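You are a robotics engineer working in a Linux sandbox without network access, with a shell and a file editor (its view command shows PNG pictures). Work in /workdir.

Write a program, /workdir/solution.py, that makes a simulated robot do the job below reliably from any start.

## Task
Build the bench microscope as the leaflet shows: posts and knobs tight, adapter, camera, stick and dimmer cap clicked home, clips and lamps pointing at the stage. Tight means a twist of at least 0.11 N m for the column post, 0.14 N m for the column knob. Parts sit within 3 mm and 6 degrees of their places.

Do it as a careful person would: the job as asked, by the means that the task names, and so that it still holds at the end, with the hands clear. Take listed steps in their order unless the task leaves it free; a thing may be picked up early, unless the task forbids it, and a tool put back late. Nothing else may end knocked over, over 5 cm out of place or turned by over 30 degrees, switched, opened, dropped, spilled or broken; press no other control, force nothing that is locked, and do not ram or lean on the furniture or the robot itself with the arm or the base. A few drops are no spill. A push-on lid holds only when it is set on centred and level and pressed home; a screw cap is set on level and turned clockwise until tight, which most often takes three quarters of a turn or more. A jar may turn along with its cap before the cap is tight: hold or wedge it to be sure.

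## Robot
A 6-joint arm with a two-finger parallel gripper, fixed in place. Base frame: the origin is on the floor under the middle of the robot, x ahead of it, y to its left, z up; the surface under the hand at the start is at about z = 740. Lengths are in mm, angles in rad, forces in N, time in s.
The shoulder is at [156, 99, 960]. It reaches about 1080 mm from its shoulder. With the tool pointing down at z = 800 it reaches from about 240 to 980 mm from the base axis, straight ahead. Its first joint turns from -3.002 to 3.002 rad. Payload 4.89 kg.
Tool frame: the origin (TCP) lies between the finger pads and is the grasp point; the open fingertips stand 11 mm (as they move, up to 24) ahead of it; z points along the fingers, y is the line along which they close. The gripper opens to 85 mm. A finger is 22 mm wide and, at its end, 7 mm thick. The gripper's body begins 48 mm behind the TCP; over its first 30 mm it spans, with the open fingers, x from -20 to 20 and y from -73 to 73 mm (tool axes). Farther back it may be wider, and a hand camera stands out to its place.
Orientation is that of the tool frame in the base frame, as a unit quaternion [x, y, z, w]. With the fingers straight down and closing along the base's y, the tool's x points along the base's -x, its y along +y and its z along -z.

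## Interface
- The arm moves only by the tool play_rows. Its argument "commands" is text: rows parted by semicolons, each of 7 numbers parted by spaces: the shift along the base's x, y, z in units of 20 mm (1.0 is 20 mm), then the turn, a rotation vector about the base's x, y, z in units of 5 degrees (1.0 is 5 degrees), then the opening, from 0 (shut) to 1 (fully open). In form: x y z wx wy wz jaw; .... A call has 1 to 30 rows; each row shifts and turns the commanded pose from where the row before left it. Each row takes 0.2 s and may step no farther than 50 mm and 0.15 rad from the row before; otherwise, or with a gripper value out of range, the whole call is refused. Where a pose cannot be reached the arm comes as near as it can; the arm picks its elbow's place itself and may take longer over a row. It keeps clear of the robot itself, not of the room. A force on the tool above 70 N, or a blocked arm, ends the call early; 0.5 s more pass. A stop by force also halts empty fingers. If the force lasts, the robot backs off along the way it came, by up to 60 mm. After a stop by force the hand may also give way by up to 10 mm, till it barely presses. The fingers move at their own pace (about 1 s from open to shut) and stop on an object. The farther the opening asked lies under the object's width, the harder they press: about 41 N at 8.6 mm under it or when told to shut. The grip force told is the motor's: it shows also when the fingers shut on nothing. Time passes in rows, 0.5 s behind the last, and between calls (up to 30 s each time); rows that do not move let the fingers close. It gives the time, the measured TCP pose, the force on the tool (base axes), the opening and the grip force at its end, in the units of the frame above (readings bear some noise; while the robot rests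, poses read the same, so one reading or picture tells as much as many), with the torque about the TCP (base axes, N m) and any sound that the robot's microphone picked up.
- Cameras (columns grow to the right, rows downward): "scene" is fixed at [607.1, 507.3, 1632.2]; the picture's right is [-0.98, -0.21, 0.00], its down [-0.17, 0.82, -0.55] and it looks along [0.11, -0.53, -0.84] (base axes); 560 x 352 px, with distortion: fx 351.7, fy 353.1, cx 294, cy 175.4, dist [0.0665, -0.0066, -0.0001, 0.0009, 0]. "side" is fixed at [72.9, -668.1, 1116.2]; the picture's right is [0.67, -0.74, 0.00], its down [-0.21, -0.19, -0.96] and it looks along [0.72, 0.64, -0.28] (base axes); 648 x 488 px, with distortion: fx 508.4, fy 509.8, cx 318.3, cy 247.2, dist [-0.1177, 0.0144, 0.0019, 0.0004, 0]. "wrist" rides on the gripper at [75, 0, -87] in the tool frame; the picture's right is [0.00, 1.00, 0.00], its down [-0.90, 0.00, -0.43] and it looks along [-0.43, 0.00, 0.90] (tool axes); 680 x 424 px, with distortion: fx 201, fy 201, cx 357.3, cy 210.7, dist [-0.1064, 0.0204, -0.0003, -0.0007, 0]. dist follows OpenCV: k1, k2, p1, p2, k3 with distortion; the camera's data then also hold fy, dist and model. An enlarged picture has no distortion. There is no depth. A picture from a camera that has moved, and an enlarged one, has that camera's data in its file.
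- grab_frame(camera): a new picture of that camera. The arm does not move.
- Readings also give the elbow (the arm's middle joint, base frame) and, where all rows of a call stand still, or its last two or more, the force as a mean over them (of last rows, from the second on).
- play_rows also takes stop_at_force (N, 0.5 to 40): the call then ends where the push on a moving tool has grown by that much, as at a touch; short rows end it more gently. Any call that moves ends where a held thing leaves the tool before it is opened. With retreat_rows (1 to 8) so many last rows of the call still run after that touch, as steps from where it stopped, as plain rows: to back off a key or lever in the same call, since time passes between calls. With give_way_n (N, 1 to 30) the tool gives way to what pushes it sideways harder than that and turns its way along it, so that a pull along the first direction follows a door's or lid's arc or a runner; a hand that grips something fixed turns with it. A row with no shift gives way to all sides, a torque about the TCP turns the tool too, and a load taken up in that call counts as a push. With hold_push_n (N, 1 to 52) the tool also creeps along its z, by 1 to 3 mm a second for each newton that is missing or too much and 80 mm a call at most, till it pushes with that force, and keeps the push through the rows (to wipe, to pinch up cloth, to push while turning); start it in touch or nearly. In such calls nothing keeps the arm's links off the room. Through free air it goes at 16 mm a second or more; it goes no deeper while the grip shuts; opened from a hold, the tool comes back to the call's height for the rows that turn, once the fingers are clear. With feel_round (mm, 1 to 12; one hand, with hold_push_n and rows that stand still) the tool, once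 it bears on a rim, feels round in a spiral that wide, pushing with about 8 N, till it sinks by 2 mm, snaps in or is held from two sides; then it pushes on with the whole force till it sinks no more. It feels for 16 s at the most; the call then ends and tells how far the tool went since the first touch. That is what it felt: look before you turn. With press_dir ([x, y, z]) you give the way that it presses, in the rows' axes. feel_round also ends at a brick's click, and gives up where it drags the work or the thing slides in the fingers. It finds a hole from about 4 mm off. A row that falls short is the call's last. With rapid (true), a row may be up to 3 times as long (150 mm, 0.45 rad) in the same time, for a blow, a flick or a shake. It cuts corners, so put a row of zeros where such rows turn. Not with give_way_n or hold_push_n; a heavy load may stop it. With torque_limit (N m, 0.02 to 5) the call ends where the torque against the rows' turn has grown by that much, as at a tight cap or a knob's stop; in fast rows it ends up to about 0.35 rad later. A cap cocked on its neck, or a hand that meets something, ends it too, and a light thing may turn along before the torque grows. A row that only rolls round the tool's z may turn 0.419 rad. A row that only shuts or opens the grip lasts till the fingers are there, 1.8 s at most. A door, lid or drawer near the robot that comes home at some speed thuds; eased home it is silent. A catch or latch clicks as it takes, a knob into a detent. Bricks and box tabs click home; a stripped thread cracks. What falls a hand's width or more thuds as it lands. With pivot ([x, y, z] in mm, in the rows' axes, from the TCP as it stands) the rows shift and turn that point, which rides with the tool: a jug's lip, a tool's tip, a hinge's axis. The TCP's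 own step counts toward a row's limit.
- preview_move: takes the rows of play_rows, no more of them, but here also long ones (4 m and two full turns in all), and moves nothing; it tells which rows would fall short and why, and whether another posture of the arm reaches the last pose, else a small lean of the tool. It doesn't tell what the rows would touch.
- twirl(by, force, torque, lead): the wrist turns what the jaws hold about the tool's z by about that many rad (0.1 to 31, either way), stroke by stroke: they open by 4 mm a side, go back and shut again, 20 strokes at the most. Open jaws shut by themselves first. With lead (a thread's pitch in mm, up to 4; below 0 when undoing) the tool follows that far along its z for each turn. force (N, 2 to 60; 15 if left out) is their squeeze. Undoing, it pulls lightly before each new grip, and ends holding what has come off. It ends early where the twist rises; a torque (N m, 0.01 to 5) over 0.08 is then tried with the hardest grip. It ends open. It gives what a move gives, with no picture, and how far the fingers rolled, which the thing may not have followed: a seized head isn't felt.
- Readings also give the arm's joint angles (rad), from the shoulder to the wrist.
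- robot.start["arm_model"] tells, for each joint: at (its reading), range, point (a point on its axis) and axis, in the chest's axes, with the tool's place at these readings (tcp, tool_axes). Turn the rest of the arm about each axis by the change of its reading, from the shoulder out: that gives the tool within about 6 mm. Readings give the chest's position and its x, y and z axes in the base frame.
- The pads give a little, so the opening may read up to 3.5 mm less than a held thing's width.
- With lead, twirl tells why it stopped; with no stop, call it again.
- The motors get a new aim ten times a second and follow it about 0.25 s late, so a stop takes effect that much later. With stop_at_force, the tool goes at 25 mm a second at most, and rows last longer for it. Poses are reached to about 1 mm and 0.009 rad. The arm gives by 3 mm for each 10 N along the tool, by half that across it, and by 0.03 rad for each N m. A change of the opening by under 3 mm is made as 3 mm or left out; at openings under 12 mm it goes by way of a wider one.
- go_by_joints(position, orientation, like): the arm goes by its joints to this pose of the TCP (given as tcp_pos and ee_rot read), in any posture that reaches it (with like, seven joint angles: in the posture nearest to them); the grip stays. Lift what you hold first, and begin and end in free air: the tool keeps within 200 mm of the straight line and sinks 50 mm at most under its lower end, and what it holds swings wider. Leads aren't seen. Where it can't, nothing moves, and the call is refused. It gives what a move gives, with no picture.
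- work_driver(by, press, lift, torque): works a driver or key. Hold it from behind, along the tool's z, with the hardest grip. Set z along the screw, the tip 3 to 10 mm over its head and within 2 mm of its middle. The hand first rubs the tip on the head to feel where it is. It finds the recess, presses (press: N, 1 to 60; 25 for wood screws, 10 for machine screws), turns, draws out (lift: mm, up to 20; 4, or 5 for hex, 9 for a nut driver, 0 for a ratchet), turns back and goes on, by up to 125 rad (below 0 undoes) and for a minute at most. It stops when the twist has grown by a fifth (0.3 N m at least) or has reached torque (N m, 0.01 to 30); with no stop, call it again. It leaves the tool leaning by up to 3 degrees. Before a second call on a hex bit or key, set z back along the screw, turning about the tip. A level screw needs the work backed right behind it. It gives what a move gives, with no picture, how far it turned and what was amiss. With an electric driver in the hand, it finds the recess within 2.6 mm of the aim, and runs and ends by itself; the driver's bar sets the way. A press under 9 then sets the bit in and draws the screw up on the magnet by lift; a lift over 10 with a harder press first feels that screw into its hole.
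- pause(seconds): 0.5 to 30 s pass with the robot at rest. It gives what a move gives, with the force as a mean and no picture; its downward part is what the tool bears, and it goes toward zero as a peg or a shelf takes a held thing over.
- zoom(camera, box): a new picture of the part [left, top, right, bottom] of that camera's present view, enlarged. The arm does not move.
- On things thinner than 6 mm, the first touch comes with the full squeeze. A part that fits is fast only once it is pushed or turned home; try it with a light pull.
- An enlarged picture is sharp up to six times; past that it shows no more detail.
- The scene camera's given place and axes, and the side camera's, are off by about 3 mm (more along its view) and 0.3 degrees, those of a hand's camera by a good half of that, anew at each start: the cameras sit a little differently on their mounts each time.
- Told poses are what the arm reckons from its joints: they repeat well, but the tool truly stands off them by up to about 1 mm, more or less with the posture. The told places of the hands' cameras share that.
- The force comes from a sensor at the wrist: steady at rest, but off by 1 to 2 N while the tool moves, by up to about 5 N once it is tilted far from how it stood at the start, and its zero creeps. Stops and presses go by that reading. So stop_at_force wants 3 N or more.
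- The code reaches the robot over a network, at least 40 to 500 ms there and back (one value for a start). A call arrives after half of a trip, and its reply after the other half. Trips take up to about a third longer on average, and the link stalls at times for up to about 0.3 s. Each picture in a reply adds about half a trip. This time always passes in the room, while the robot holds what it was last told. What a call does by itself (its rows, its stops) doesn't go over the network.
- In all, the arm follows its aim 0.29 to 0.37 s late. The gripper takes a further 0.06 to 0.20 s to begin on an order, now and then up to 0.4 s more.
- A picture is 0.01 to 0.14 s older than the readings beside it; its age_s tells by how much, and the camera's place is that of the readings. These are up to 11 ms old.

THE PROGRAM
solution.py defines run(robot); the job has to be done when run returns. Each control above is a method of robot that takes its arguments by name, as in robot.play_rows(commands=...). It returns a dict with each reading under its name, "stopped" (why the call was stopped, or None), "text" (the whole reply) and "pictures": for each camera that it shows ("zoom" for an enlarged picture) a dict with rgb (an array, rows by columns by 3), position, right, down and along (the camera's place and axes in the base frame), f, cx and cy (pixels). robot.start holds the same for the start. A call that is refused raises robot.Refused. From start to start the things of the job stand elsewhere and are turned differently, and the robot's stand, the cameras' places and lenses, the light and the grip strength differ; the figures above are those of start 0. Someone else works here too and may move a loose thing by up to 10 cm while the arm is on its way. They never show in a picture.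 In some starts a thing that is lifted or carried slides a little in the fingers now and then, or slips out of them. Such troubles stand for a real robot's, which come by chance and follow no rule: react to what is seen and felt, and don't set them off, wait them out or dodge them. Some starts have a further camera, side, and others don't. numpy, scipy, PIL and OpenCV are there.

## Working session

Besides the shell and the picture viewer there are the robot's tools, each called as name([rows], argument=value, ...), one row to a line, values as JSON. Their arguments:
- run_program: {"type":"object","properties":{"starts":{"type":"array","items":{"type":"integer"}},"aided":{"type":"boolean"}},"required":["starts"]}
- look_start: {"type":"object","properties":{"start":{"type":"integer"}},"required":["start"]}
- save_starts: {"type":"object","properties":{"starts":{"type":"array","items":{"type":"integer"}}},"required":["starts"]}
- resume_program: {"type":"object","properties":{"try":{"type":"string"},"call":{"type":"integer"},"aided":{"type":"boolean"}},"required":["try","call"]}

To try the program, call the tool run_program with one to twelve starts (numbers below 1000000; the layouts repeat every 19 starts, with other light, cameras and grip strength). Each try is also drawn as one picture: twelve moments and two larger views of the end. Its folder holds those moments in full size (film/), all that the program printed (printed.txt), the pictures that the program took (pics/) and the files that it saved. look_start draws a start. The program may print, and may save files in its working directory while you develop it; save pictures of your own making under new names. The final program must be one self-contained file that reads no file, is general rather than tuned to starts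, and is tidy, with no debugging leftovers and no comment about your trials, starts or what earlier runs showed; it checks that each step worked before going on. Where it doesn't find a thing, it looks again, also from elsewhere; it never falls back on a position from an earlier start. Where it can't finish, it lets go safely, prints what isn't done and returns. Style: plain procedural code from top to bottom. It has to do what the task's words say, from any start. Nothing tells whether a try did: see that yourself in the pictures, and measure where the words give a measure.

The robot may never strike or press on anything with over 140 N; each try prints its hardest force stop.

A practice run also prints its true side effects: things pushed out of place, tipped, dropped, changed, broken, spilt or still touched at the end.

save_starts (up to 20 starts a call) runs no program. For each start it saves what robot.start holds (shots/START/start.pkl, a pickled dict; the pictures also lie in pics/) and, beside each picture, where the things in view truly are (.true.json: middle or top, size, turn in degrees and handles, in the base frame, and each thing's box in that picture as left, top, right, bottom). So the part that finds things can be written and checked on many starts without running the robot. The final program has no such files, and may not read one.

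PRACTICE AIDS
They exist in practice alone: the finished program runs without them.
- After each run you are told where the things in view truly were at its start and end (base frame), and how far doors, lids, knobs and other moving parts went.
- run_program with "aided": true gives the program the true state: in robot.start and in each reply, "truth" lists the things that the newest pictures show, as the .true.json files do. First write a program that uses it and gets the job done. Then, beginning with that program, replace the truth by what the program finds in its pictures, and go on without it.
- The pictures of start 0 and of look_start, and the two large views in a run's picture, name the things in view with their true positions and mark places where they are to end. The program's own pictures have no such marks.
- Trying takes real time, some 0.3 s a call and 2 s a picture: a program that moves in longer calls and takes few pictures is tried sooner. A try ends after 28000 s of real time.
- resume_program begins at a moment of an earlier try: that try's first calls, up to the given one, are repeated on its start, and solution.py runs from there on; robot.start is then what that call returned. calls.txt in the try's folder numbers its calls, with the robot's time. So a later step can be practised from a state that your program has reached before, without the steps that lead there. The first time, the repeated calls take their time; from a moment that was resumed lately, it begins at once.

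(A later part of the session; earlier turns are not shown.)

```bash
cd /workdir/dev; cat 10_head.py 40_arm.py 45_room.py 50_move.py
```

```text
"""Builds the bench microscope of the leaflet.

Every part is described as a set of convex solids. The same description serves to find the
part in the wrist camera's pictures and to plan grasps that touch nothing else.
Lengths are in mm, forces in N. Poses are 4x4 matrices in the robot's base frame.
"""
import functools
import math

import cv2
import numpy as np
from scipy.spatial import ConvexHull
from scipy.spatial.transform import Rotation

X, Y, Z = np.eye(3)
DOWN = np.diag([-1.0, 1.0, -1.0])


class Record:
    """A bundle of named values."""

    def __init__(self, **values):
        vars(self).update(values)


# ---------------------------------------------------------------- geometry

def vec(*values):
    return np.array(values, float)


def unit(v):
    return v / np.maximum(np.linalg.norm(v, axis=-1, keepdims=True), 1e-12)


def turn(axis, degrees):
    return Rotation.from_rotvec(np.multiply.outer(np.radians(degrees), axis)).as_matrix()


def pose(place=(0, 0, 0), rotation=np.eye(3)):
    place, rotation = np.asarray(place, float), np.asarray(rotation, float)
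    result = np.zeros(np.broadcast_shapes(place.shape[:-1], rotation.shape[:-2]) + (4, 4))
    result[..., :3, :3], result[..., :3, 3], result[..., 3, 3] = rotation, place, 1
    return result


def inverse(T):
    back = np.swapaxes(T[..., :3, :3], -1, -2)
    return pose(-(back @ T[..., :3, 3:])[..., 0], back)


def apply(T, points):
    if np.ndim(points) == 1:
        return T[..., :3, :3] @ points + T[..., :3, 3]
    return points @ np.swapaxes(T[..., :3, :3], -1, -2) + T[..., None, :3, 3]


def shifted(T, offset):
    return pose(T[..., :3, 3] + offset, T[..., :3, :3])


def angle_between(a, b):
    return np.degrees(np.arccos(np.clip(np.sum(unit(a) * unit(b), -1), -1, 1)))


def rotation_onto(a, b):
    """The smallest rotation that takes direction a to direction b."""
    axis = np.cross(a, b)
    if np.linalg.norm(axis) < 1e-9:
        axis = np.cross(a, X if abs(unit(a)[0]) < 0.9 else Y)
    return turn(unit(axis), angle_between(a, b))


def heading(v):
    return np.degrees(np.arctan2(v[..., 1], v[..., 0]))


def wrapped(degrees, period=360):
    return (degrees + period / 2) % period - period / 2


def directions(count):
    """Directions spread evenly over the sphere."""
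    k = np.arange(count) + 0.5
    z = 1 - 2 * k / count
    around = k * math.pi * (3 - math.sqrt(5))
    return np.stack([np.sqrt(1 - z * z) * np.cos(around), np.sqrt(1 - z * z) * np.sin(around), z], 1)


# ---------------------------------------------------------------- the arm

def read_arm(start):
    """Link lengths and joint ranges of the six-joint arm."""
    model = start['arm_model']
    points = np.array(model['point'])[[0, 1, 3, 4, 5, 6]] + start['chest position']
    tcp = np.array(model['tcp']) + start['chest position']
    across, along = np.array(model['axis'][1]), np.array(model['axis'][6])
    flat = np.eye(3) - np.outer(across, across)
    forward = -np.array(model['axis'][5])
    return Record(origin=vec(*points[0, :2], points[1, 2]), side=(points[4] - points[0]) @ across,
                  upper=np.linalg.norm(flat @ (points[2] - points[1])),
                  fore=np.linalg.norm(flat @ (points[3] - points[2])),
                  wrist=(points[5] - points[4]) @ forward, hand=(tcp - points[4]) @ along,
                  ranges=np.array(model['range'])[[0, 1, 3, 4, 5, 6]])


def joints_for(arm, tools):
    """Joint angles for tool poses, elbow up, and whether they are comfortably within reach."""
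    centre = tools[..., :3, 3] - arm.hand * tools[..., :3, 2] - arm.origin
    span = np.maximum(np.linalg.norm(centre[..., :2], axis=-1), arm.side + 1)
    pan = np.arctan2(centre[..., 1], centre[..., 0]) - np.arcsin(arm.side / span)
    rest = turn(Z, -np.degrees(pan)) @ tools[..., :3, :3] @ DOWN
    pitch = np.arctan2(rest[..., 0, 2], rest[..., 2, 2])
    swing = np.arcsin(np.clip(rest[..., 1, 2], -1, 1))
    roll = -np.arctan2(rest[..., 1, 0], rest[..., 1, 1])
    out = np.sqrt(span ** 2 - arm.side ** 2) - arm.wrist * np.cos(pitch)
    up = centre[..., 2] + arm.wrist * np.sin(pitch)
    elbow = np.arccos(np.clip((out ** 2 + up ** 2 - arm.upper ** 2 - arm.fore ** 2) / (2 * arm.upper * arm.fore), -1, 1))
    lift = np.arctan2(out, up) - np.arctan2(arm.fore * np.sin(elbow), arm.upper + arm.fore * np.cos(elbow))
    joints = np.stack([pan, lift, elbow, lift + elbow - pitch, swing + math.pi / 2, roll], -1)
    in_range = np.all((joints > arm.ranges[:, 0] + 0.1) & (joints < arm.ranges[:, 1] - 0.1), -1)
    off_stand = (out * np.cos(pan) > 200) | ((out > 190) & (up > 0))
    return joints, in_range & off_stand & (elbow > 0.3) & (np.abs(swing) < 0.97) & (np.abs(pitch) < 1.3)


def arm_points(arm, joints):
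    """Elbow, both wrist joints, the wrist's centre and the tool's pose."""
    pan, lift, elbow, bend, swing, roll = np.degrees(np.moveaxis(joints, -1, 0))
    plane = turn(Z, pan)
    wrist = plane @ turn(Y, lift + elbow - bend)
    rotation = wrist @ turn(X, 90 - swing) @ DOWN @ turn(Z, roll)
    a = arm.origin + arm.upper * (plane @ turn(Y, lift))[..., 2]
    b = a + arm.fore * (plane @ turn(Y, lift + elbow))[..., 2]
    c = b + arm.side * plane[..., 1]
    d = c + arm.wrist * wrist[..., 0]
    return a, b, c, d, pose(d + arm.hand * rotation[..., 2], rotation)


# ---------------------------------------------------------------- the room that the hand needs

# The hand always comes and goes straight down and up, so maps of heights (1 mm cells) tell where it fits.
MAP_HALF = vec(420, 620)
MARGINS, MARGIN_COSTS = (1, 3, 7, 14), vec(1.5, 0.6, 0.25)
LINK_SKIN = 62 * directions(120)[60:]


def map_cells(job, points):
    cell = (points[..., :2] - job.map_middle + MAP_HALF).clip(0, 2 * MAP_HALF - 1).astype(int)
    return cell[..., 0] * int(2 * MAP_HALF[1]) + cell[..., 1]


def map_points(job, spacing):
    """The middles of the map's cells, if these were some mm wide."""
    points = grid(vec(*job.map_middle, 0), *(MAP_HALF - spacing / 2), spacing)
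    return points.reshape(*(2 * MAP_HALF / spacing).astype(int), 3)


def heap(job, heights, points):
    np.maximum.at(heights.reshape(-1), map_cells(job, points), points[:, 2])


def room(job, but=None):
    """For each cell of the map, the height of what is within each margin of it; one thing may be left out."""
    things = [thing for thing in job.things if thing is not but]
    key = [thing.pose.tobytes() for thing in things]
    if job.room is None or job.room.key != key or job.room.floor is not job.floor:
        heights, layers = job.floor.copy(), []
        heap(job, heights, np.vstack([np.zeros((0, 3))] + [apply(thing.pose, thing.kind.points) for thing in things]))
        for margin in range(1, MARGINS[-1] + 1):
            heights = cv2.dilate(heights, cv2.getStructuringElement(cv2.MORPH_RECT if margin % 2 else cv2.MORPH_CROSS, (3, 3)))
            if margin in MARGINS:
                layers.append(heights.ravel())
        job.room = Record(key=key, floor=job.floor, layers=np.stack(layers, 1))
    return job.room.layers


def clutter_heights(job, views):
    """Heights of all that is not a known part: ground, and what no view shows to be empty above it."""
    for view in views:
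        prepare(view, job.things)
        view.covered = cv2.dilate(view.covered, np.ones((3, 3), np.uint8))
    bare = job.colours[[STUFFS.index('mat'), STUFFS.index('table')]].max(0) > 0.2
    columns = map_points(job, 4)
    rise = np.zeros(columns.shape[:2], np.float32)
    columns[..., 2] = ground(job, columns)
    growing = np.flatnonzero(np.ones(rise.shape))
    for level in range(4, 200, 4):
        points = columns.reshape(-1, 3)[growing] + level * Z
        empty, filled, framed = np.zeros((3, len(points)))
        for view in views:
            pixels = project(view, points)[0]
            index = cells(view, *pixels.T)
            free, plain = view.covered.take(index) == 0, bare[view.colours.take(index)]
            empty += free & plain
            filled += free & ~plain
            framed += in_picture(view, pixels)
        rise.ravel()[growing[((filled >= 2) | (framed < 2)) & (empty <= 0.2 * filled)]] = level + 2
        growing = growing[rise.ravel()[growing] > level - 10]
    # No view tells the height of what is broad. Cloth and paper rise gently, and the floor does not rise at all.
    taken = cv2.morphologyEx((rise > 0).astype(np.uint8), cv2.MORPH_CLOSE, np.ones((4, 4)))
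    broad = cv2.morphologyEx(taken, cv2.MORPH_OPEN, cv2.getStructuringElement(cv2.MORPH_ELLIPSE, (17, 17)))
    slope = 22 + 2.2 * cv2.distanceTransform(taken, cv2.DIST_L2, 3)
    rise = np.where(cv2.dilate(broad, np.ones((9, 9))) > 0, np.minimum(rise, np.minimum(slope, 70)), rise)
    from_mat = columns - job.slabs[0].pose[:3, 3]
    rise[from_mat[..., 0] < np.where(broad, -155, -193)] = 0
    # The leaflet stands behind the mat and leans back; its paper is too like the table to be told by colour.
    rise = np.maximum(rise, 1.3 * (from_mat[..., 0] - 226) * (from_mat[..., 1] > -215))
    return (ground(job, map_points(job, 1)) + np.kron(rise, np.ones((4, 4)))).astype(np.float32)


@functools.lru_cache(64)
def hand_points(width, sparse=False):
    """Points all over the hand at an opening; the farther from the fingertips, the more room they claim."""
    random, points = np.random.default_rng(0), []
    for body in gripper(width):
        spacing, extra = (2, 0) if body.middle[2] > -22 else (4, 2) if body.middle[2] > -80 else (9, 6)
        rows = [body.corners] + [edge_samples(body, spacing * (4 if sparse else 1), random)[:, :3]]
        rows += [] if sparse else [skin_samples(body, 2 * spacing, random)[:, :3]]
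        points.append(np.vstack(rows) + extra * unit(np.vstack(rows) - body.middle))
    return np.vstack(points)


def link_points(job, tools):
    """Points on the undersides of the forearm and the wrist joints."""
    elbow, *wrist = arm_points(job.arm, joints_for(job.arm, tools)[0])[:4]
    middles = np.stack([*wrist, 0.75 * wrist[0] + 0.25 * elbow, (wrist[1] + wrist[2]) / 2], -2)
    return (middles[..., None, :] + LINK_SKIN).reshape(*tools.shape[:-2], -1, 3)


def headroom(job, layers, points):
    """How far sets of points are above the map, at each margin."""
    return np.min(points[..., 2:] - layers[map_cells(job, points)], -2)


def crowding(job, layers, points):
    """What it costs that sets of points come near to things; infinite if they would touch."""
    gaps = headroom(job, layers, points)
    cost = 2 / np.maximum(gaps[..., 0], 0.8) + (gaps[..., 1:] < 0.8) @ MARGIN_COSTS
    return np.where(gaps[..., 0] > 0.8, cost, np.inf)


def free_spots(job, layers, count, radius):
    """Places on mat or base plate that are far from everything and easy to reach: rows of x, y, z and a cost."""
    points = map_points(job, 4)
    points[..., 2] = ground(job, points)
    level = (np.abs(layers[map_cells(job, points), 1] - points[..., 2]) < 1) & (points[..., 2] > job.table)
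    spare = 4 * cv2.distanceTransform(level.astype(np.uint8), cv2.DIST_L2, 3) - radius
    costs = 8 / np.maximum(spare + 6, 1) + np.maximum(-spare, 0) + np.abs(np.linalg.norm(points[..., :2], axis=-1) - 660) / 600
    costs[~level] = np.inf
    spots = []
    while len(spots) < count and (not spots or costs.min() < spots[0][3] + 2):
        spots.append(np.r_[points.reshape(-1, 3)[costs.argmin()], costs.min()])
        costs[np.linalg.norm(points - spots[-1][:3], axis=-1) < 45] = np.inf
    return np.array(spots) - (0, 0, 0, spots[0][3])


# ---------------------------------------------------------------- moving

TALLEST = 125


class Mishap(Exception):
    """A step did not go as planned."""


def note(job, reply):
    job.tool = pose(reply['tcp_pos'], Rotation.from_quat(reply['ee_rot']).as_matrix())
    job.width, job.force = reply['gripper_width'], np.array(reply['ft_force'], float)
    job.clicked = job.clicked or 'snap' in str(reply.get('heard'))
    return reply['stopped']


def play(job, path, **options):
    """Runs through poses, one to a row; returns why it stopped, or None."""
    for first in range(0, len(path), 30):
        poses = np.array([job.aim, *path[first:first + 30]])
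        turns = Rotation.from_matrix(poses[1:, :3, :3] @ np.swapaxes(poses[:-1, :3, :3], 1, 2)).as_rotvec()
        rows = np.column_stack([np.diff(poses[:, :3, 3], axis=0) / 20, np.degrees(turns) / 5, np.full(len(turns), job.jaw / 85)])
        stopped = note(job, job.robot.play_rows(commands='; '.join(' '.join(f'{v:.4f}' for v in row) for row in rows), **options))
        astray = np.linalg.norm(job.tool[:3, 3] - poses[-1, :3, 3]) > 8 and 'hold_push_n' not in options
        job.aim = job.tool if stopped or astray or 'hold_push_n' in options else poses[-1]
        if job.held and (job.width < 1.5 < job.held.width - 1 or 'left the tool' in str(stopped)):
            name, job.held, job.stale = job.held.kind.name, None, True
            raise Mishap(f'the {name} slipped out of the fingers')
        if stopped or astray:
            return stopped or 'the arm fell short'
    return None


def line(start, end, step, turn_step=0.14):
    """Poses from start to end in even steps."""
    shift, spin = end[:3, 3] - start[:3, 3], Rotation.from_matrix(end[:3, :3] @ start[:3, :3].T).as_rotvec()
    count = max(1, math.ceil(max(np.linalg.norm(shift) / step, np.linalg.norm(spin) / turn_step)))
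    share = np.arange(1, count + 1)[:, None] / count
    return pose(start[:3, 3] + share * shift, Rotation.from_rotvec(share * spin).as_matrix() @ start[:3, :3])


def route(job, start, end):
    """Poses along an easy swing of the joints, with a gentle start and stop."""
    first, last = joints_for(job.arm, np.array([start, end]))[0]
    for count in range(2, 120):
        pace = np.minimum(np.minimum(np.arange(1, count + 1), np.arange(count, 0, -1)), 3)
        share = np.r_[0, np.cumsum(pace)][:, None] / pace.sum()
        path = arm_points(job.arm, first + share * (last - first))[-1]
        path[:, :3, 3] += (1 - share) * (start[:3, 3] - path[0, :3, 3]) + share * (end[:3, 3] - path[-1, :3, 3])
        path[:, 2, 3] = start[2, 3] + share[:, 0] * (end[2, 3] - start[2, 3])
        turns = Rotation.from_matrix(path[1:, :3, :3] @ np.swapaxes(path[:-1, :3, :3], 1, 2)).magnitude()
        if turns.max() < 0.145 and np.linalg.norm(np.diff(path[:, :3, 3], axis=0), axis=1).max() < 48:
            break
    return path


def lift_needed(job, tools, jaw, tallest=TALLEST):
    """How much higher the tool would have to be to pass over everything, and over the tallest part wherever it is."""
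    points = [apply(tools, hand_points(round(job.width), True)), link_points(job, tools)]
    points.append(apply(tools @ job.held.grip, job.held.kind.points[::4]) - 3 * Z if job.held else apply(tools, hand_points(jaw, True)))
    points = np.concatenate(points, -2)
    return np.maximum(15 - headroom(job, room(job), points)[..., -1], job.table + tallest - points[..., 2].min(-1))


def raised(job, tool, level):
    """The pose lifted to a level, and drawn in as far as the arm's reach asks."""
    tool = shifted(tool, max(level - tool[2, 3], 0) * Z)
    tools = shifted(tool, -np.outer(np.arange(0, 120, 5), unit(tool[:3, 3] * (1, 1, 0))))
    return tools[np.argmax(joints_for(job.arm, tools)[1])]


def travel(job, target, jaw=85):
    """Goes to a pose: up as far as needed, across and down. An empty hand opens to jaw on the way."""
    path = route(job, job.aim, target)
    path = np.vstack([path[:1]] + [line(a, b, 14, 0.08) for a, b in zip(path, path[1:])])
    lift = lift_needed(job, path, jaw)
    level = np.max((path[:, 2, 3] + lift)[lift > 3], initial=0)
    start, end = raised(job, job.aim, level), raised(job, target, level)
    if start[2, 3] > job.aim[2, 3] + 1:
        go(job, line(job.aim, start, 25))
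    job.jaw = job.jaw if job.held else jaw
    down = [end] + [*line(end, target, 25)] * int(end[2, 3] > target[2, 3] + 1)
    go(job, [*route(job, job.aim, end)[1:], *down, target])


def go(job, path):
    stopped = play(job, path)
    if stopped:
        raise Mishap(stopped)


def hover(job, tool, jaw=85):
    """Goes to high over a pose."""
    travel(job, raised(job, tool, tool[2, 3] + max(lift_needed(job, tool, jaw), 30)), jaw)


def steer(job, tool, *heights):
    """Comes down over a pose by stages, each taking out the error that the last has left; tells whether the way was free."""
    for stage, height in enumerate(heights):
        job.aim = shifted(job.tool, (tool - job.tool)[:3, 3] * (1, 1, 0) * 0.4 * (stage > 0))
        if play(job, line(job.aim, shifted(tool, min(height, job.aim[2, 3] - tool[2, 3]) * Z), 4.5, 0.03), stop_at_force=4.5):
            return False
    return True


def come_down(job, tool, height):
    """Comes down from hovering, well in line before anything is near; tells whether the way was free."""
    clear = max(lift_needed(job, tool, round(job.jaw), 0), height + 8)
    if np.linalg.norm(job.tool[:2, 3] - tool[:2, 3]) > 6:
        go(job, line(job.aim, shifted(tool, max(clear, lift_needed(job, tool, round(job.jaw))) * Z), 10, 0.06))
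    return steer(job, tool, clear, clear - 8, *[height] * int(clear > height + 9))


def lower(job, tool, *stages):
    """Goes straight down until it touches; each stage is a height over the pose and the mm per row till there."""
    for height, pace in stages:
        drop = job.aim[2, 3] - tool[2, 3] - height
        if drop > 0.3 and play(job, line(job.aim, shifted(job.aim, -drop * Z), pace), stop_at_force=4.5):
            break
    return job.tool[2, 3] - tool[2, 3]


def set_jaw(job, opening):
    job.jaw = opening
    play(job, [job.aim])


def rise(job):
    """Goes straight up until the hand is clear of everything."""
    go(job, line(job.aim, raised(job, job.aim, job.aim[2, 3] + max(lift_needed(job, job.aim, round(job.jaw)), 5)), 20))
```

```bash
cd /workdir/dev; cat 55_look.py 60_grasp.py
```

```text
# ---------------------------------------------------------------- looking

VIEW_WAYS = np.vstack([turn(Z, np.arange(0, 360, 45)) @ turn(Y, 32) @ Z, turn(Y, -5) @ Z])


def picture(job, target, times):
    """An enlarged view, from the wrist camera, of what is around a point."""
    lens, size = job.lens, vec(*job.lens['rgb'].shape[1::-1])
    matrix = np.array([[lens['f'], 0, lens['cx']], [0, lens['fy'], lens['cy']], [0, 0, 1]])
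    seen = apply(inverse(job.tool @ job.mount), target[None])
    pixel = cv2.projectPoints(seen, np.zeros(3), np.zeros(3), matrix, np.array(lens['dist'], float))[0].ravel()
    half = size / 2 / times
    pixel = pixel.clip(half, size - half)
    box = [int(v) for v in (*(pixel - half), *(pixel + half))]
    return view_of(job, job.robot.zoom(camera='wrist', box=box)['pictures']['zoom'])


def picture_of(job, target, radius):
    distance = np.linalg.norm(apply(job.tool, job.mount[:3, 3]) - target)
    return picture(job, target, np.clip(distance / (radius + 12), 1.5, 5.5))


def view_pose(job, target, way, distance, yaw=0):
    """A free pose, within reach, from which the camera sees the target from about the given way; or None."""
    for back in range(0, 300, 30):
        eyes = target + np.outer(distance + np.arange(0, 200, 20), way) - back * unit(target * (1, 1, 0))
        rays = (target - eyes) @ turn(Z, yaw)
        ahead = np.degrees(np.arctan2(rays[:, 0], -rays[:, 2]))
        for pitch in (ahead - ahead.clip(2, 12), ahead + 6):
            rotations = turn(Z, yaw) @ turn(Y, -pitch) @ DOWN
            tools = pose(eyes - rotations @ job.mount[:3, 3], rotations)
            tools = tools[joints_for(job.arm, tools)[1]]
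            tools = tools[lift_needed(job, tools, 85) < 0] if len(tools) else tools
            if len(tools):
                return tools[0]
    return None


def close_views(job, thing, count):
    """Pictures of a thing from nearby, from different sides on which little is in the way."""
    target, marks = middle_of(thing), apply(thing.pose, spread(thing.kind.skin[:, :3], 40))
    near = [other for other in job.things if other is not thing and np.linalg.norm(middle_of(other) - target) < 200]
    tools = [view_pose(job, target, way, 165 + thing.kind.radius) for way in VIEW_WAYS]
    tools = np.array([tool for tool in tools if tool is not None]).reshape(-1, 4, 4)
    eyes, merit, views = apply(tools, job.mount[:3, 3]), np.ones(len(tools)), []
    for k, eye in enumerate(eyes):
        covered = [hidden(other.kind.solids, apply(inverse(other.pose), marks), apply(inverse(other.pose), eye)) for other in near]
        merit[k] = (1.2 - np.mean(np.any(covered, 0))) * 300 / (100 + np.linalg.norm(eye - target))
    for _ in range(min(count, len(tools))):
        k = np.argmax(merit - np.linalg.norm(tools[:, :3, 3] - job.tool[:3, 3], axis=1) / 2000 + job.random.uniform(0, 0.05, len(merit)))
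        travel(job, tools[k])
        views.append(picture_of(job, target, 1.15 * thing.kind.radius))
        merit = merit * np.minimum(angle_between(eyes - target, eyes[k] - target) / 42, 1)
    return views


def guess_mat_colour(view):
    """The colour that is common in a picture, along with the table's colour as it goes with it."""
    pixels = np.log(view.image[::6, ::6].reshape(-1, 3) + 1.0)
    trials = spread(pixels[pixels.min(1) > 4], 300)
    counts = []
    for wanted in (trials, np.minimum(trials + np.log(1.38 * vec(*COLOURS['table'][0][0])), math.log(256))):
        miss = pixels - wanted[:, None]
        counts.append(np.sum((np.ptp(miss, axis=2) < 0.07) & (np.abs(miss.mean(2)) < 0.15), 1))
    return np.exp(trials[np.argmax(np.minimum(*counts))])


def find_base(job):
    """Looks over the bench from high up, from one place after another, for the base plate."""
    for x, y in ((680, -40), (680, 220), (680, -300), (520, -40), (820, -40)):
        target = vec(x, y, job.table)
        tool = view_pose(job, target, turn(Y, -10) @ Z, 460)
        if tool is None:
            continue
        travel(job, tool)
        view = picture(job, target, 1.4)
        job.colours = colour_table(guess_mat_colour(view))
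        base = search(job, job.kinds['base'], (target, 200, 260), [view], [])
        if base and base.belief > 0.25:
            base.pose = pose(middle_of(base) * (1, 1, 0) + (job.table + BASE_OVER_TABLE) * Z, turn(Z, heading(base.pose[:3, 0])))
            return base
    raise Mishap('the base plate is nowhere to be seen')


def calibrate(job, views):
    """Fits the base plate, whichever way round it is, and the camera's seat on the hand together."""
    fits = [refine(job, job.base.kind, job.base.pose @ pose(rotation=turn(Z, yaw)), views, [], (8, 6, 4, 3, 2, 1.2, 0.8, 0.6),
                   calibrate=True) for yaw in (0, 90, 180, 270)]
    fit = max(fits, key=lambda fit: fit.edges)
    if fit.edges < 0.5:
        raise Mishap('the base plate is not seen clearly')
    job.mount_error = job.mount_error @ fit.mount_change
    for view in views:
        view.pose = view.told @ job.mount_error
    job.base.pose = pose(fit.pose[:3, 3], turn(Z, heading(fit.pose[:3, 0])))
    job.table = job.base.pose[2, 3] - BASE_OVER_TABLE


def sweep(job):
    """Pictures of the whole bench, row by row."""
    views, offset = [], job.random.uniform(-30, 30, 3) * bool(job.views)
    for row, x in enumerate((-170, -80, 10, 100, 190)):
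        for y in np.arange(-380 + 45 * (row % 2), 440, 180)[::(-1) ** row]:
            target = apply(job.base.pose, vec(x, y, -BASE_OVER_MAT) + offset)
            tool = view_pose(job, target, turn(Y, -8) @ Z, 315)
            if tool is not None:
                travel(job, tool)
                views.append(picture(job, target, 2.2))
    return views


def learn_bench(job):
    """Finds the base plate and the mat, and learns the camera's seat and the colours."""
    job.base = find_base(job)
    views = []
    for yaw, lean in ((-100, 15), (0, 38), (0, -12), (100, 15)):
        tool = view_pose(job, job.base.pose[:3, 3], turn(Z, yaw) @ turn(Y, -lean) @ Z, 250, yaw)
        if tool is not None:
            travel(job, tool)
            views.append(picture(job, job.base.pose[:3, 3], 2))
    calibrate(job, views)
    job.views = sweep(job)
    calibrate(job, views + job.views)
    job.map_middle, job.things = job.base.pose[:2, 3], [job.base]
    around = apply(job.base.pose, grid(-BASE_OVER_MAT * Z, 130, 300, 8))
    pixels = [view.image[tuple(project(view, around[in_sight(view, around, job.things)])[0].astype(int).T[::-1])] for view in job.views]
    job.colours = colour_table(np.median(np.vstack(pixels), 0))
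    mat, flat = job.kinds['mat'], vec(20, 20, 0.01, 0.01, 0.01, 3)
    starts = job.base.pose @ pose(grid(-BASE_OVER_MAT * Z, 30, 30, 30))
    fits = [refine(job, mat, start, job.views, job.things, (20, 12, 8, 4, 2, 1), flat) for start in starts]
    job.slabs = [max(fits, key=lambda fit: fit.edges), job.base]


def take_stock(job, first=None):
    """Finds all that lies loose in the sweep's pictures, beginning with one kind, and maps the rest.

    What is missing or doubtful after a first round is sought again, harder, with the other things known.
    """
    before, fixed = job.things, [job.base] + [step.part for step in job.steps if step.done]
    job.things, patch = list(fixed), (job.base.pose[:3, 3] + 45 * X, 235, 460)
    for effort in (1, 4):
        for kind in sorted(list(job.kinds.values())[2:], key=lambda kind: kind is not first):
            hints = [thing.pose for thing in before if thing.kind is kind]
            job.things = [thing for thing in job.things if thing in fixed or thing.kind is not kind or thing.belief > 0.5]
            for _ in range(kind.count - len(things_of(job, kind.name))):
                fit = search(job, kind, patch, job.views, job.things, hints, effort)
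                if fit is None or fit.belief < (0.2 if kind.grips else 0.35):
                    break
                job.things.append(fit)
                if kind.name == 'stage plate' and abs(middle_of(fit)[2] - job.slabs[0].pose[2, 3] - 12) < 3:
                    under = pose(middle_of(fit) - 12 * Z, turn(Z, heading(fit.pose[:3, 0])))
                    job.things.append(Record(kind=job.kinds['stand'], pose=under, belief=1))
        before = job.things
    job.floor = clutter_heights(job, job.views)


def survey(job, first):
    job.views, job.stale = sweep(job), False
    take_stock(job, first)


def things_of(job, name):
    return [thing for thing in job.things if thing.kind.name == name]


def others_than(job, thing):
    return [other for other in job.things if other is not thing]


def squared_up(job, fit, views, others):
    """The fit of a part that seems to stand upright, made exactly so if the views agree."""
    if fit.kind.reversible and fit.pose[2, 2] < -0.5:
        fit.pose = fit.pose @ pose(2 * fit.kind.middle, turn(X, 180))
    if angle_between(fit.pose[:3, 2], Z) > 4:
        return fit.pose
    place = nudged(fit.pose, 0, rotation_onto(fit.pose[:3, 2], Z), fit.kind.key.middle)
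    upright = refine(job, fit.kind, place, views, others, (1.5, 1, 0.7, 0.5), vec(1, 1, 1, 0.01, 0.01, 2))
    return upright.pose if upright.edges > 0.9 * fit.edges else fit.pose


def inspect(job, thing, count=3):
    """Looks closely at a part and corrects its pose; tells whether it is there."""
    others = others_than(job, thing)
    for count in (count, 3):
        views = close_views(job, thing, count)
        fit = search(job, thing.kind, (apply(thing.pose, thing.kind.key.middle), 25, 25), views, others, [thing.pose])
        if fit is None or fit.belief < 0.22:
            return False
        moved = np.linalg.norm(middle_of(fit) - middle_of(thing))
        thing.pose, thing.belief = squared_up(job, fit, views, others), fit.belief
        if moved < 12 and fit.belief > 0.38:
            break
    return fit.belief > 0.3


def locate(job, step, wanted):
    """A part for the step, freshly seen; the wanted one if that is still there and has given no trouble."""
    def preference(thing):
        trouble = sum(np.linalg.norm(failed[:3, 3] - middle_of(thing)) < thing.kind.radius + 20 for failed in job.failures)
        return engaged(job, step, thing.pose), -trouble, thing is wanted, thing.belief

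    for _ in range(4):
        if job.stale:
            survey(job, step.kind)
        used = [other.part for other in job.steps if other.done]
        loose = [thing for thing in job.things if thing.kind is step.kind and thing not in used]
        if loose:
            thing = max(loose, key=preference)
            if inspect(job, thing, 2 if engaged(job, step, thing.pose) else 3):
                return thing
            job.mirages.append(thing)
        job.stale = True
    return None


# ---------------------------------------------------------------- planning grasps

FAIR_GRASP = 13


def holds_of(kind):
    """Each way in which the hand can stand to one of the part's grips; lean 0 is from straight above."""
    holds = []
    for number, grip in enumerate(kind.grips):
        for side, closing in enumerate(grip.axes):
            for lean in np.arange(0, 360, 7.5 if kind.radius < 30 and kind.period else 15):
                along = turn(closing, lean) @ (X if closing[2] else -Z)
                holds.append(Record(grip=grip, lean=lean, key=(number, lean, side if kind.period else 0),
                                    pose=pose(grip.touch.mean(0), np.stack([np.cross(closing, along), closing, along], 1))))
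    return holds


def pad_gap(x, z):
    """How far points are outside the outline of a finger whose tip is at z = 0."""
    return np.maximum(np.maximum(np.abs(x) - 11, z), 0.7 * (np.abs(x) - 8 + z))


def pinches(kind, hold):
    """Offsets of the hand within a hold at which the pads bear on the part, and how poor each grip is."""
    if hold.key not in kind.pinches:
        back, width = inverse(hold.pose), hold.grip.width
        touch, body = apply(back, hold.grip.touch[::1 + 2 * (len(hold.grip.touch) > 300)]), apply(back, kind.points)
        reach, first, last = touch[:, 0].max() + 9, touch[:, 2].min(), touch[:, 2].max()
        xs = np.arange(-9, 10) * max(1.25, reach / 9)
        zs = np.arange(first + 3, min(last + 14, first + 60), max(1.25, (last - first) / 30))
        x, z = (values.reshape(-1, 1) for values in np.meshgrid(xs, zs))
        depth = -pad_gap(touch[:, 0] - x, touch[:, 2] - z)
        bears = (depth > 1) & (z - touch[:, 2] < 36)
        share = bears / np.maximum(bears.sum(1, keepdims=True), 1)
        centre = share @ touch
        extent = np.sqrt(np.maximum(share @ np.sum(touch ** 2, 1) - np.sum(centre ** 2, 1), 0))
        proud = body[np.abs(body[:, 1]) > width / 2 + 0.7]
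        proud = spread(proud, min(len(proud), 400))
        gap = np.min(pad_gap(proud[:, 0] - x, proud[:, 2] - z), axis=1, initial=20)
        to_palm = np.min(np.where(np.abs(body[::6, 0] - x) < 22, body[::6, 2] - z + fingertip(width) + 47, 99), axis=1)
        cost = (6 / (extent + 1) + 3 / (np.maximum(depth.max(1), 0) + 1) + 2 / np.maximum(gap, 1)
                + np.linalg.norm(apply(back, kind.weight) - centre, axis=1) / 50
                + np.abs(centre[:, 0] - x[:, 0]) / 12 + np.maximum(z[:, 0] - centre[:, 2] - 15, 0) / 6)
        good = (bears.sum(1) >= 4) & (gap > 1) & (to_palm > 6)
        kind.pinches[hold.key] = np.hstack([x, 0 * x, z - fingertip(width)])[good], cost[good]
    return kind.pinches[hold.key]


def awkwardness(job, tools):
    """What it costs to have the tool at these poses; infinite where it leans too far or is out of reach."""
    tilt, slant = angle_between(tools[..., :3, 2], -Z), np.degrees(np.arcsin(np.abs(tools[..., 2, 1]).clip(0, 1)))
    cost = np.full(tilt.shape, np.inf)
    likely = (tilt < 62) & (slant < 33) & (tools[..., 2, :3] @ vec(96, 0, -83) > 0)
    if likely.any():
        joints, reached = joints_for(job.arm, tools[likely])
        reached &= joints_for(job.arm, shifted(tools[likely], 70 * Z))[1]
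        cost[likely] = np.where(reached, (tilt[likely] / 45) ** 2 + (slant[likely] / 18) ** 2 + 0.12 * np.abs(joints[:, 5]), np.inf)
    failures = sum((np.linalg.norm(tools[..., :3, 3] - failed[:3, 3], axis=-1) < 35)
                   & (np.sum(tools[..., :3, :3] * failed[:3, :3], (-1, -2)) > 2.85) for failed in job.failures)
    return cost + 4.0 * failures ** 3


def fit_hand(job, layers, kind, place, grasp, width, twirls=False):
    """The cost and the opening at which the hand can come down round a part, or leave it; else None."""
    tools = place @ grasp @ pose(rotation=turn(Z, np.arange(0, 360, 30 if twirls else 360)))
    if not joints_for(job.arm, tools[0])[1] or headroom(job, layers, link_points(job, tools[0]))[-1] < 0:
        return None
    for gap, penalty in ((5, 0), (3, 0.7), (9, 0.5), (18, 1))[:1 if twirls else 4]:
        opening = min(round(width + 2 * gap), 85)
        cost = crowding(job, layers, apply(tools, np.vstack([hand_points(opening), hand_points(round(width))]))).max()
        if cost < np.inf and not hidden(kind.solids, apply(grasp, hand_points(opening)), apply(inverse(place), 1e6 * Z), 1).any():
            return cost + penalty, opening
    return None


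def crowding_table(job, layers, kind, places, costs, grasps, width, spent):
    """What it costs, at each of a part's places, to have the hand at each of some grasps that differ by shifts.

    spent is what each grasp has cost so far; places that cannot compete are left at infinity.
    """
    table, hand = np.full((len(places), len(grasps)), np.inf), hand_points(round(width + 6), True)
    for k in np.argsort(costs)[:70]:
        if costs[k] + spent.min() >= np.min(table + spent) + 1:
            break
        points, origins = hand @ (places[k] @ grasps[0])[:3, :3].T, apply(places[k], grasps[:, :3, 3])
        lowest = points[np.argsort(points[:, 2])[:12]]
        live = np.flatnonzero(np.isfinite(spent) & (headroom(job, layers, origins[:, None] + lowest)[:, 0] > 0.8))
        live = live[np.argsort(spent[live])[:150]]
        if len(live) and headroom(job, layers, link_points(job, places[k] @ grasps[live[0]]))[-1] > 0:
            table[k, live] = costs[k] + crowding(job, layers, origins[live, None] + points)
    return table


def plan_move(job, thing, places, targets, step=None, upright_only=False):
    """The best grasp with which to take a part from one of some places to one of some targets, or None."""
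    kind, layers = thing.kind, room(job, thing)
    holds = [hold for hold in holds_of(kind) if hold.lean == 0 or not upright_only]
    frames, costs = np.array([hold.pose for hold in holds]), np.full((2, 1, len(holds)), np.inf).tolist()
    usable = np.arange(len(holds))
    for end in sorted((0, 1), key=lambda end: len((places, targets)[end].poses)):
        choice, costs[end] = (places, targets)[end], np.full((len((places, targets)[end].poses), len(holds)), np.inf)
        costs[end][:, usable] = choice.costs[:, None] + awkwardness(job, choice.poses[:, None] @ frames[usable])
        usable = np.flatnonzero(np.isfinite(costs[end]).any(0))
    screws = bool(step and step.twist)
    costs[0] += [3 * (screws and hold.lean != 0) for hold in holds]
    bounds, best, tried = costs[0].min(0) + costs[1].min(0), None, set()
    for k in np.argsort(bounds):
        hold, limit = holds[k], best.cost if best else np.inf
        if bounds[k] + 2 >= limit or len(tried) > (60 if best else 400):
            break
        offsets, pinching = pinches(kind, hold)
        grasps, twirls = hold.pose @ pose(offsets), screws and hold.lean == 0
        spent, tables = np.where(twirls & (np.abs(offsets[:, 0]) > 0.1), np.inf, pinching), []
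        for choice, cost in zip((places, targets), costs):
            if np.any(spent + (bounds[k] if not tables else cost[:, k].min()) < limit):
                tried.add(k)
                tables.append(crowding_table(job, layers, kind, choice.poses, cost[:, k], grasps, hold.grip.width, spent))
                spent = spent + tables[-1].min(0)
        for _ in range(12 * (len(tables) == 2)):
            totals = pinching + tables[0].min(0) + tables[1].min(0)
            i = np.argmin(totals)
            if totals[i] >= limit:
                break
            a, b = tables[0][:, i].argmin(), tables[1][:, i].argmin()
            taking = fit_hand(job, layers, kind, places.poses[a], grasps[i], hold.grip.width)
            leaving = taking and fit_hand(job, layers, kind, targets.poses[b], grasps[i], hold.grip.width, twirls)
            if not leaving:
                tables[bool(taking)][b if taking else a, i] = np.inf
                continue
            total = pinching[i] + costs[0][a, k] + costs[1][b, k] + taking[0] + leaving[0]
            if total < limit:
                best = Record(cost=total, place=places.poses[a], target=targets.poses[b], grasp=grasps[i], hold=hold,
                              opening=taking[1], release=leaving[1], onward=50)
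            break
    return best


def plan_detour(job, step, thing):
    """A move to a free spot, if possible to one from which the part is easy to take into its place; or None."""
    spots, plans = waiting_poses(job, thing), []
    for _ in range(8):
        onward = plan_move(job, thing, spots, goal_poses(job, step), step)
        if onward is None:
            break
        plan = plan_move(job, thing, choice_of(levelled(thing.kind, thing.pose)), spun(thing.kind, choice_of(onward.place)))
        if plan:
            plan.onward = onward.cost
            plans.append(plan)
            if plan.cost < max(FAIR_GRASP, onward.cost):
                break
        alike = (spots.poses[:, :3, 2] @ onward.place[:3, 2] > 0.9) & (spots.poses[:, 2, :3] @ onward.place[2, :3] > 0.9)
        spots.costs = np.where(alike, np.inf, spots.costs)
    if not plans:
        plans = [plan_move(job, thing, choice_of(levelled(thing.kind, thing.pose)), spun(thing.kind, waiting_poses(job, thing, 2)))]
    return min(plans, key=lambda plan: plan and plan.cost + plan.onward)


def levelled(kind, place):
    """A part's pose; a round one is turned about its axis until its y is level."""
    axis = place[:3, 2]
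    if kind.period:
        return place
    level = unit(np.cross(axis, Z)) if abs(axis[2]) < 0.995 else unit(np.cross(axis, X))
    return pose(place[:3, 3], np.stack([np.cross(level, axis), level, axis], 1))


def choice_of(poses, costs=0.0):
    """Poses to choose from, each at a cost."""
    poses = np.reshape(poses, (-1, 4, 4))
    return Record(poses=poses, costs=np.zeros(len(poses)) + costs)


def spun(kind, choice):
    """A choice of poses, widened by every turn of a round part about its axis."""
    spins = pose(rotation=turn(Z, np.arange(0, 360, 360 if kind.period else 15)))
    return choice_of(choice.poses[:, None] @ spins, np.repeat(choice.costs, len(spins)))


def goal_poses(job, step):
    """The poses at which a part may go into its place; one that swivels can be turned later."""
    kind = step.kind
    yaws = np.arange(0, 360, 15 if step.swivels else kind.period or 15)
    poses = goal_of(job, step) @ pose(rotation=turn(Z, yaws))
    if kind.reversible:
        poses, yaws = np.vstack([poses, poses @ pose(2 * kind.middle, turn(X, 180))]), np.tile(yaws, 2)
    return choice_of(poses, 3.0 * step.swivels * (yaws > 0))


def waiting_poses(job, thing, count=7):
    """Poses on free spots at which a part can wait to be taken anew."""
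    kind = thing.kind
    downs = [down for down in kind.rests if abs(down[2]) < 0.5][:2]
    if np.ptp(kind.corners[kind.corners[:, 2] < 0.1, :2], axis=0).min() > 0.32 * kind.weight[2]:
        downs.append(-Z)
    rotations = np.array([levelled(kind, pose(rotation=rotation))[:3, :3] for down in downs for rotation in resting(kind, down, 20)])
    places = -(rotations @ kind.middle) * (1, 1, 0) - np.outer((kind.corners @ rotations[:, 2].T).min(0), Z)
    spots = free_spots(job, room(job, thing), count, kind.radius)
    return choice_of(pose(spots[:, None, :3] + places, rotations), (spots[:, 3:] + angle_between(rotations[:, :, 2], Z) / 60).ravel())
```

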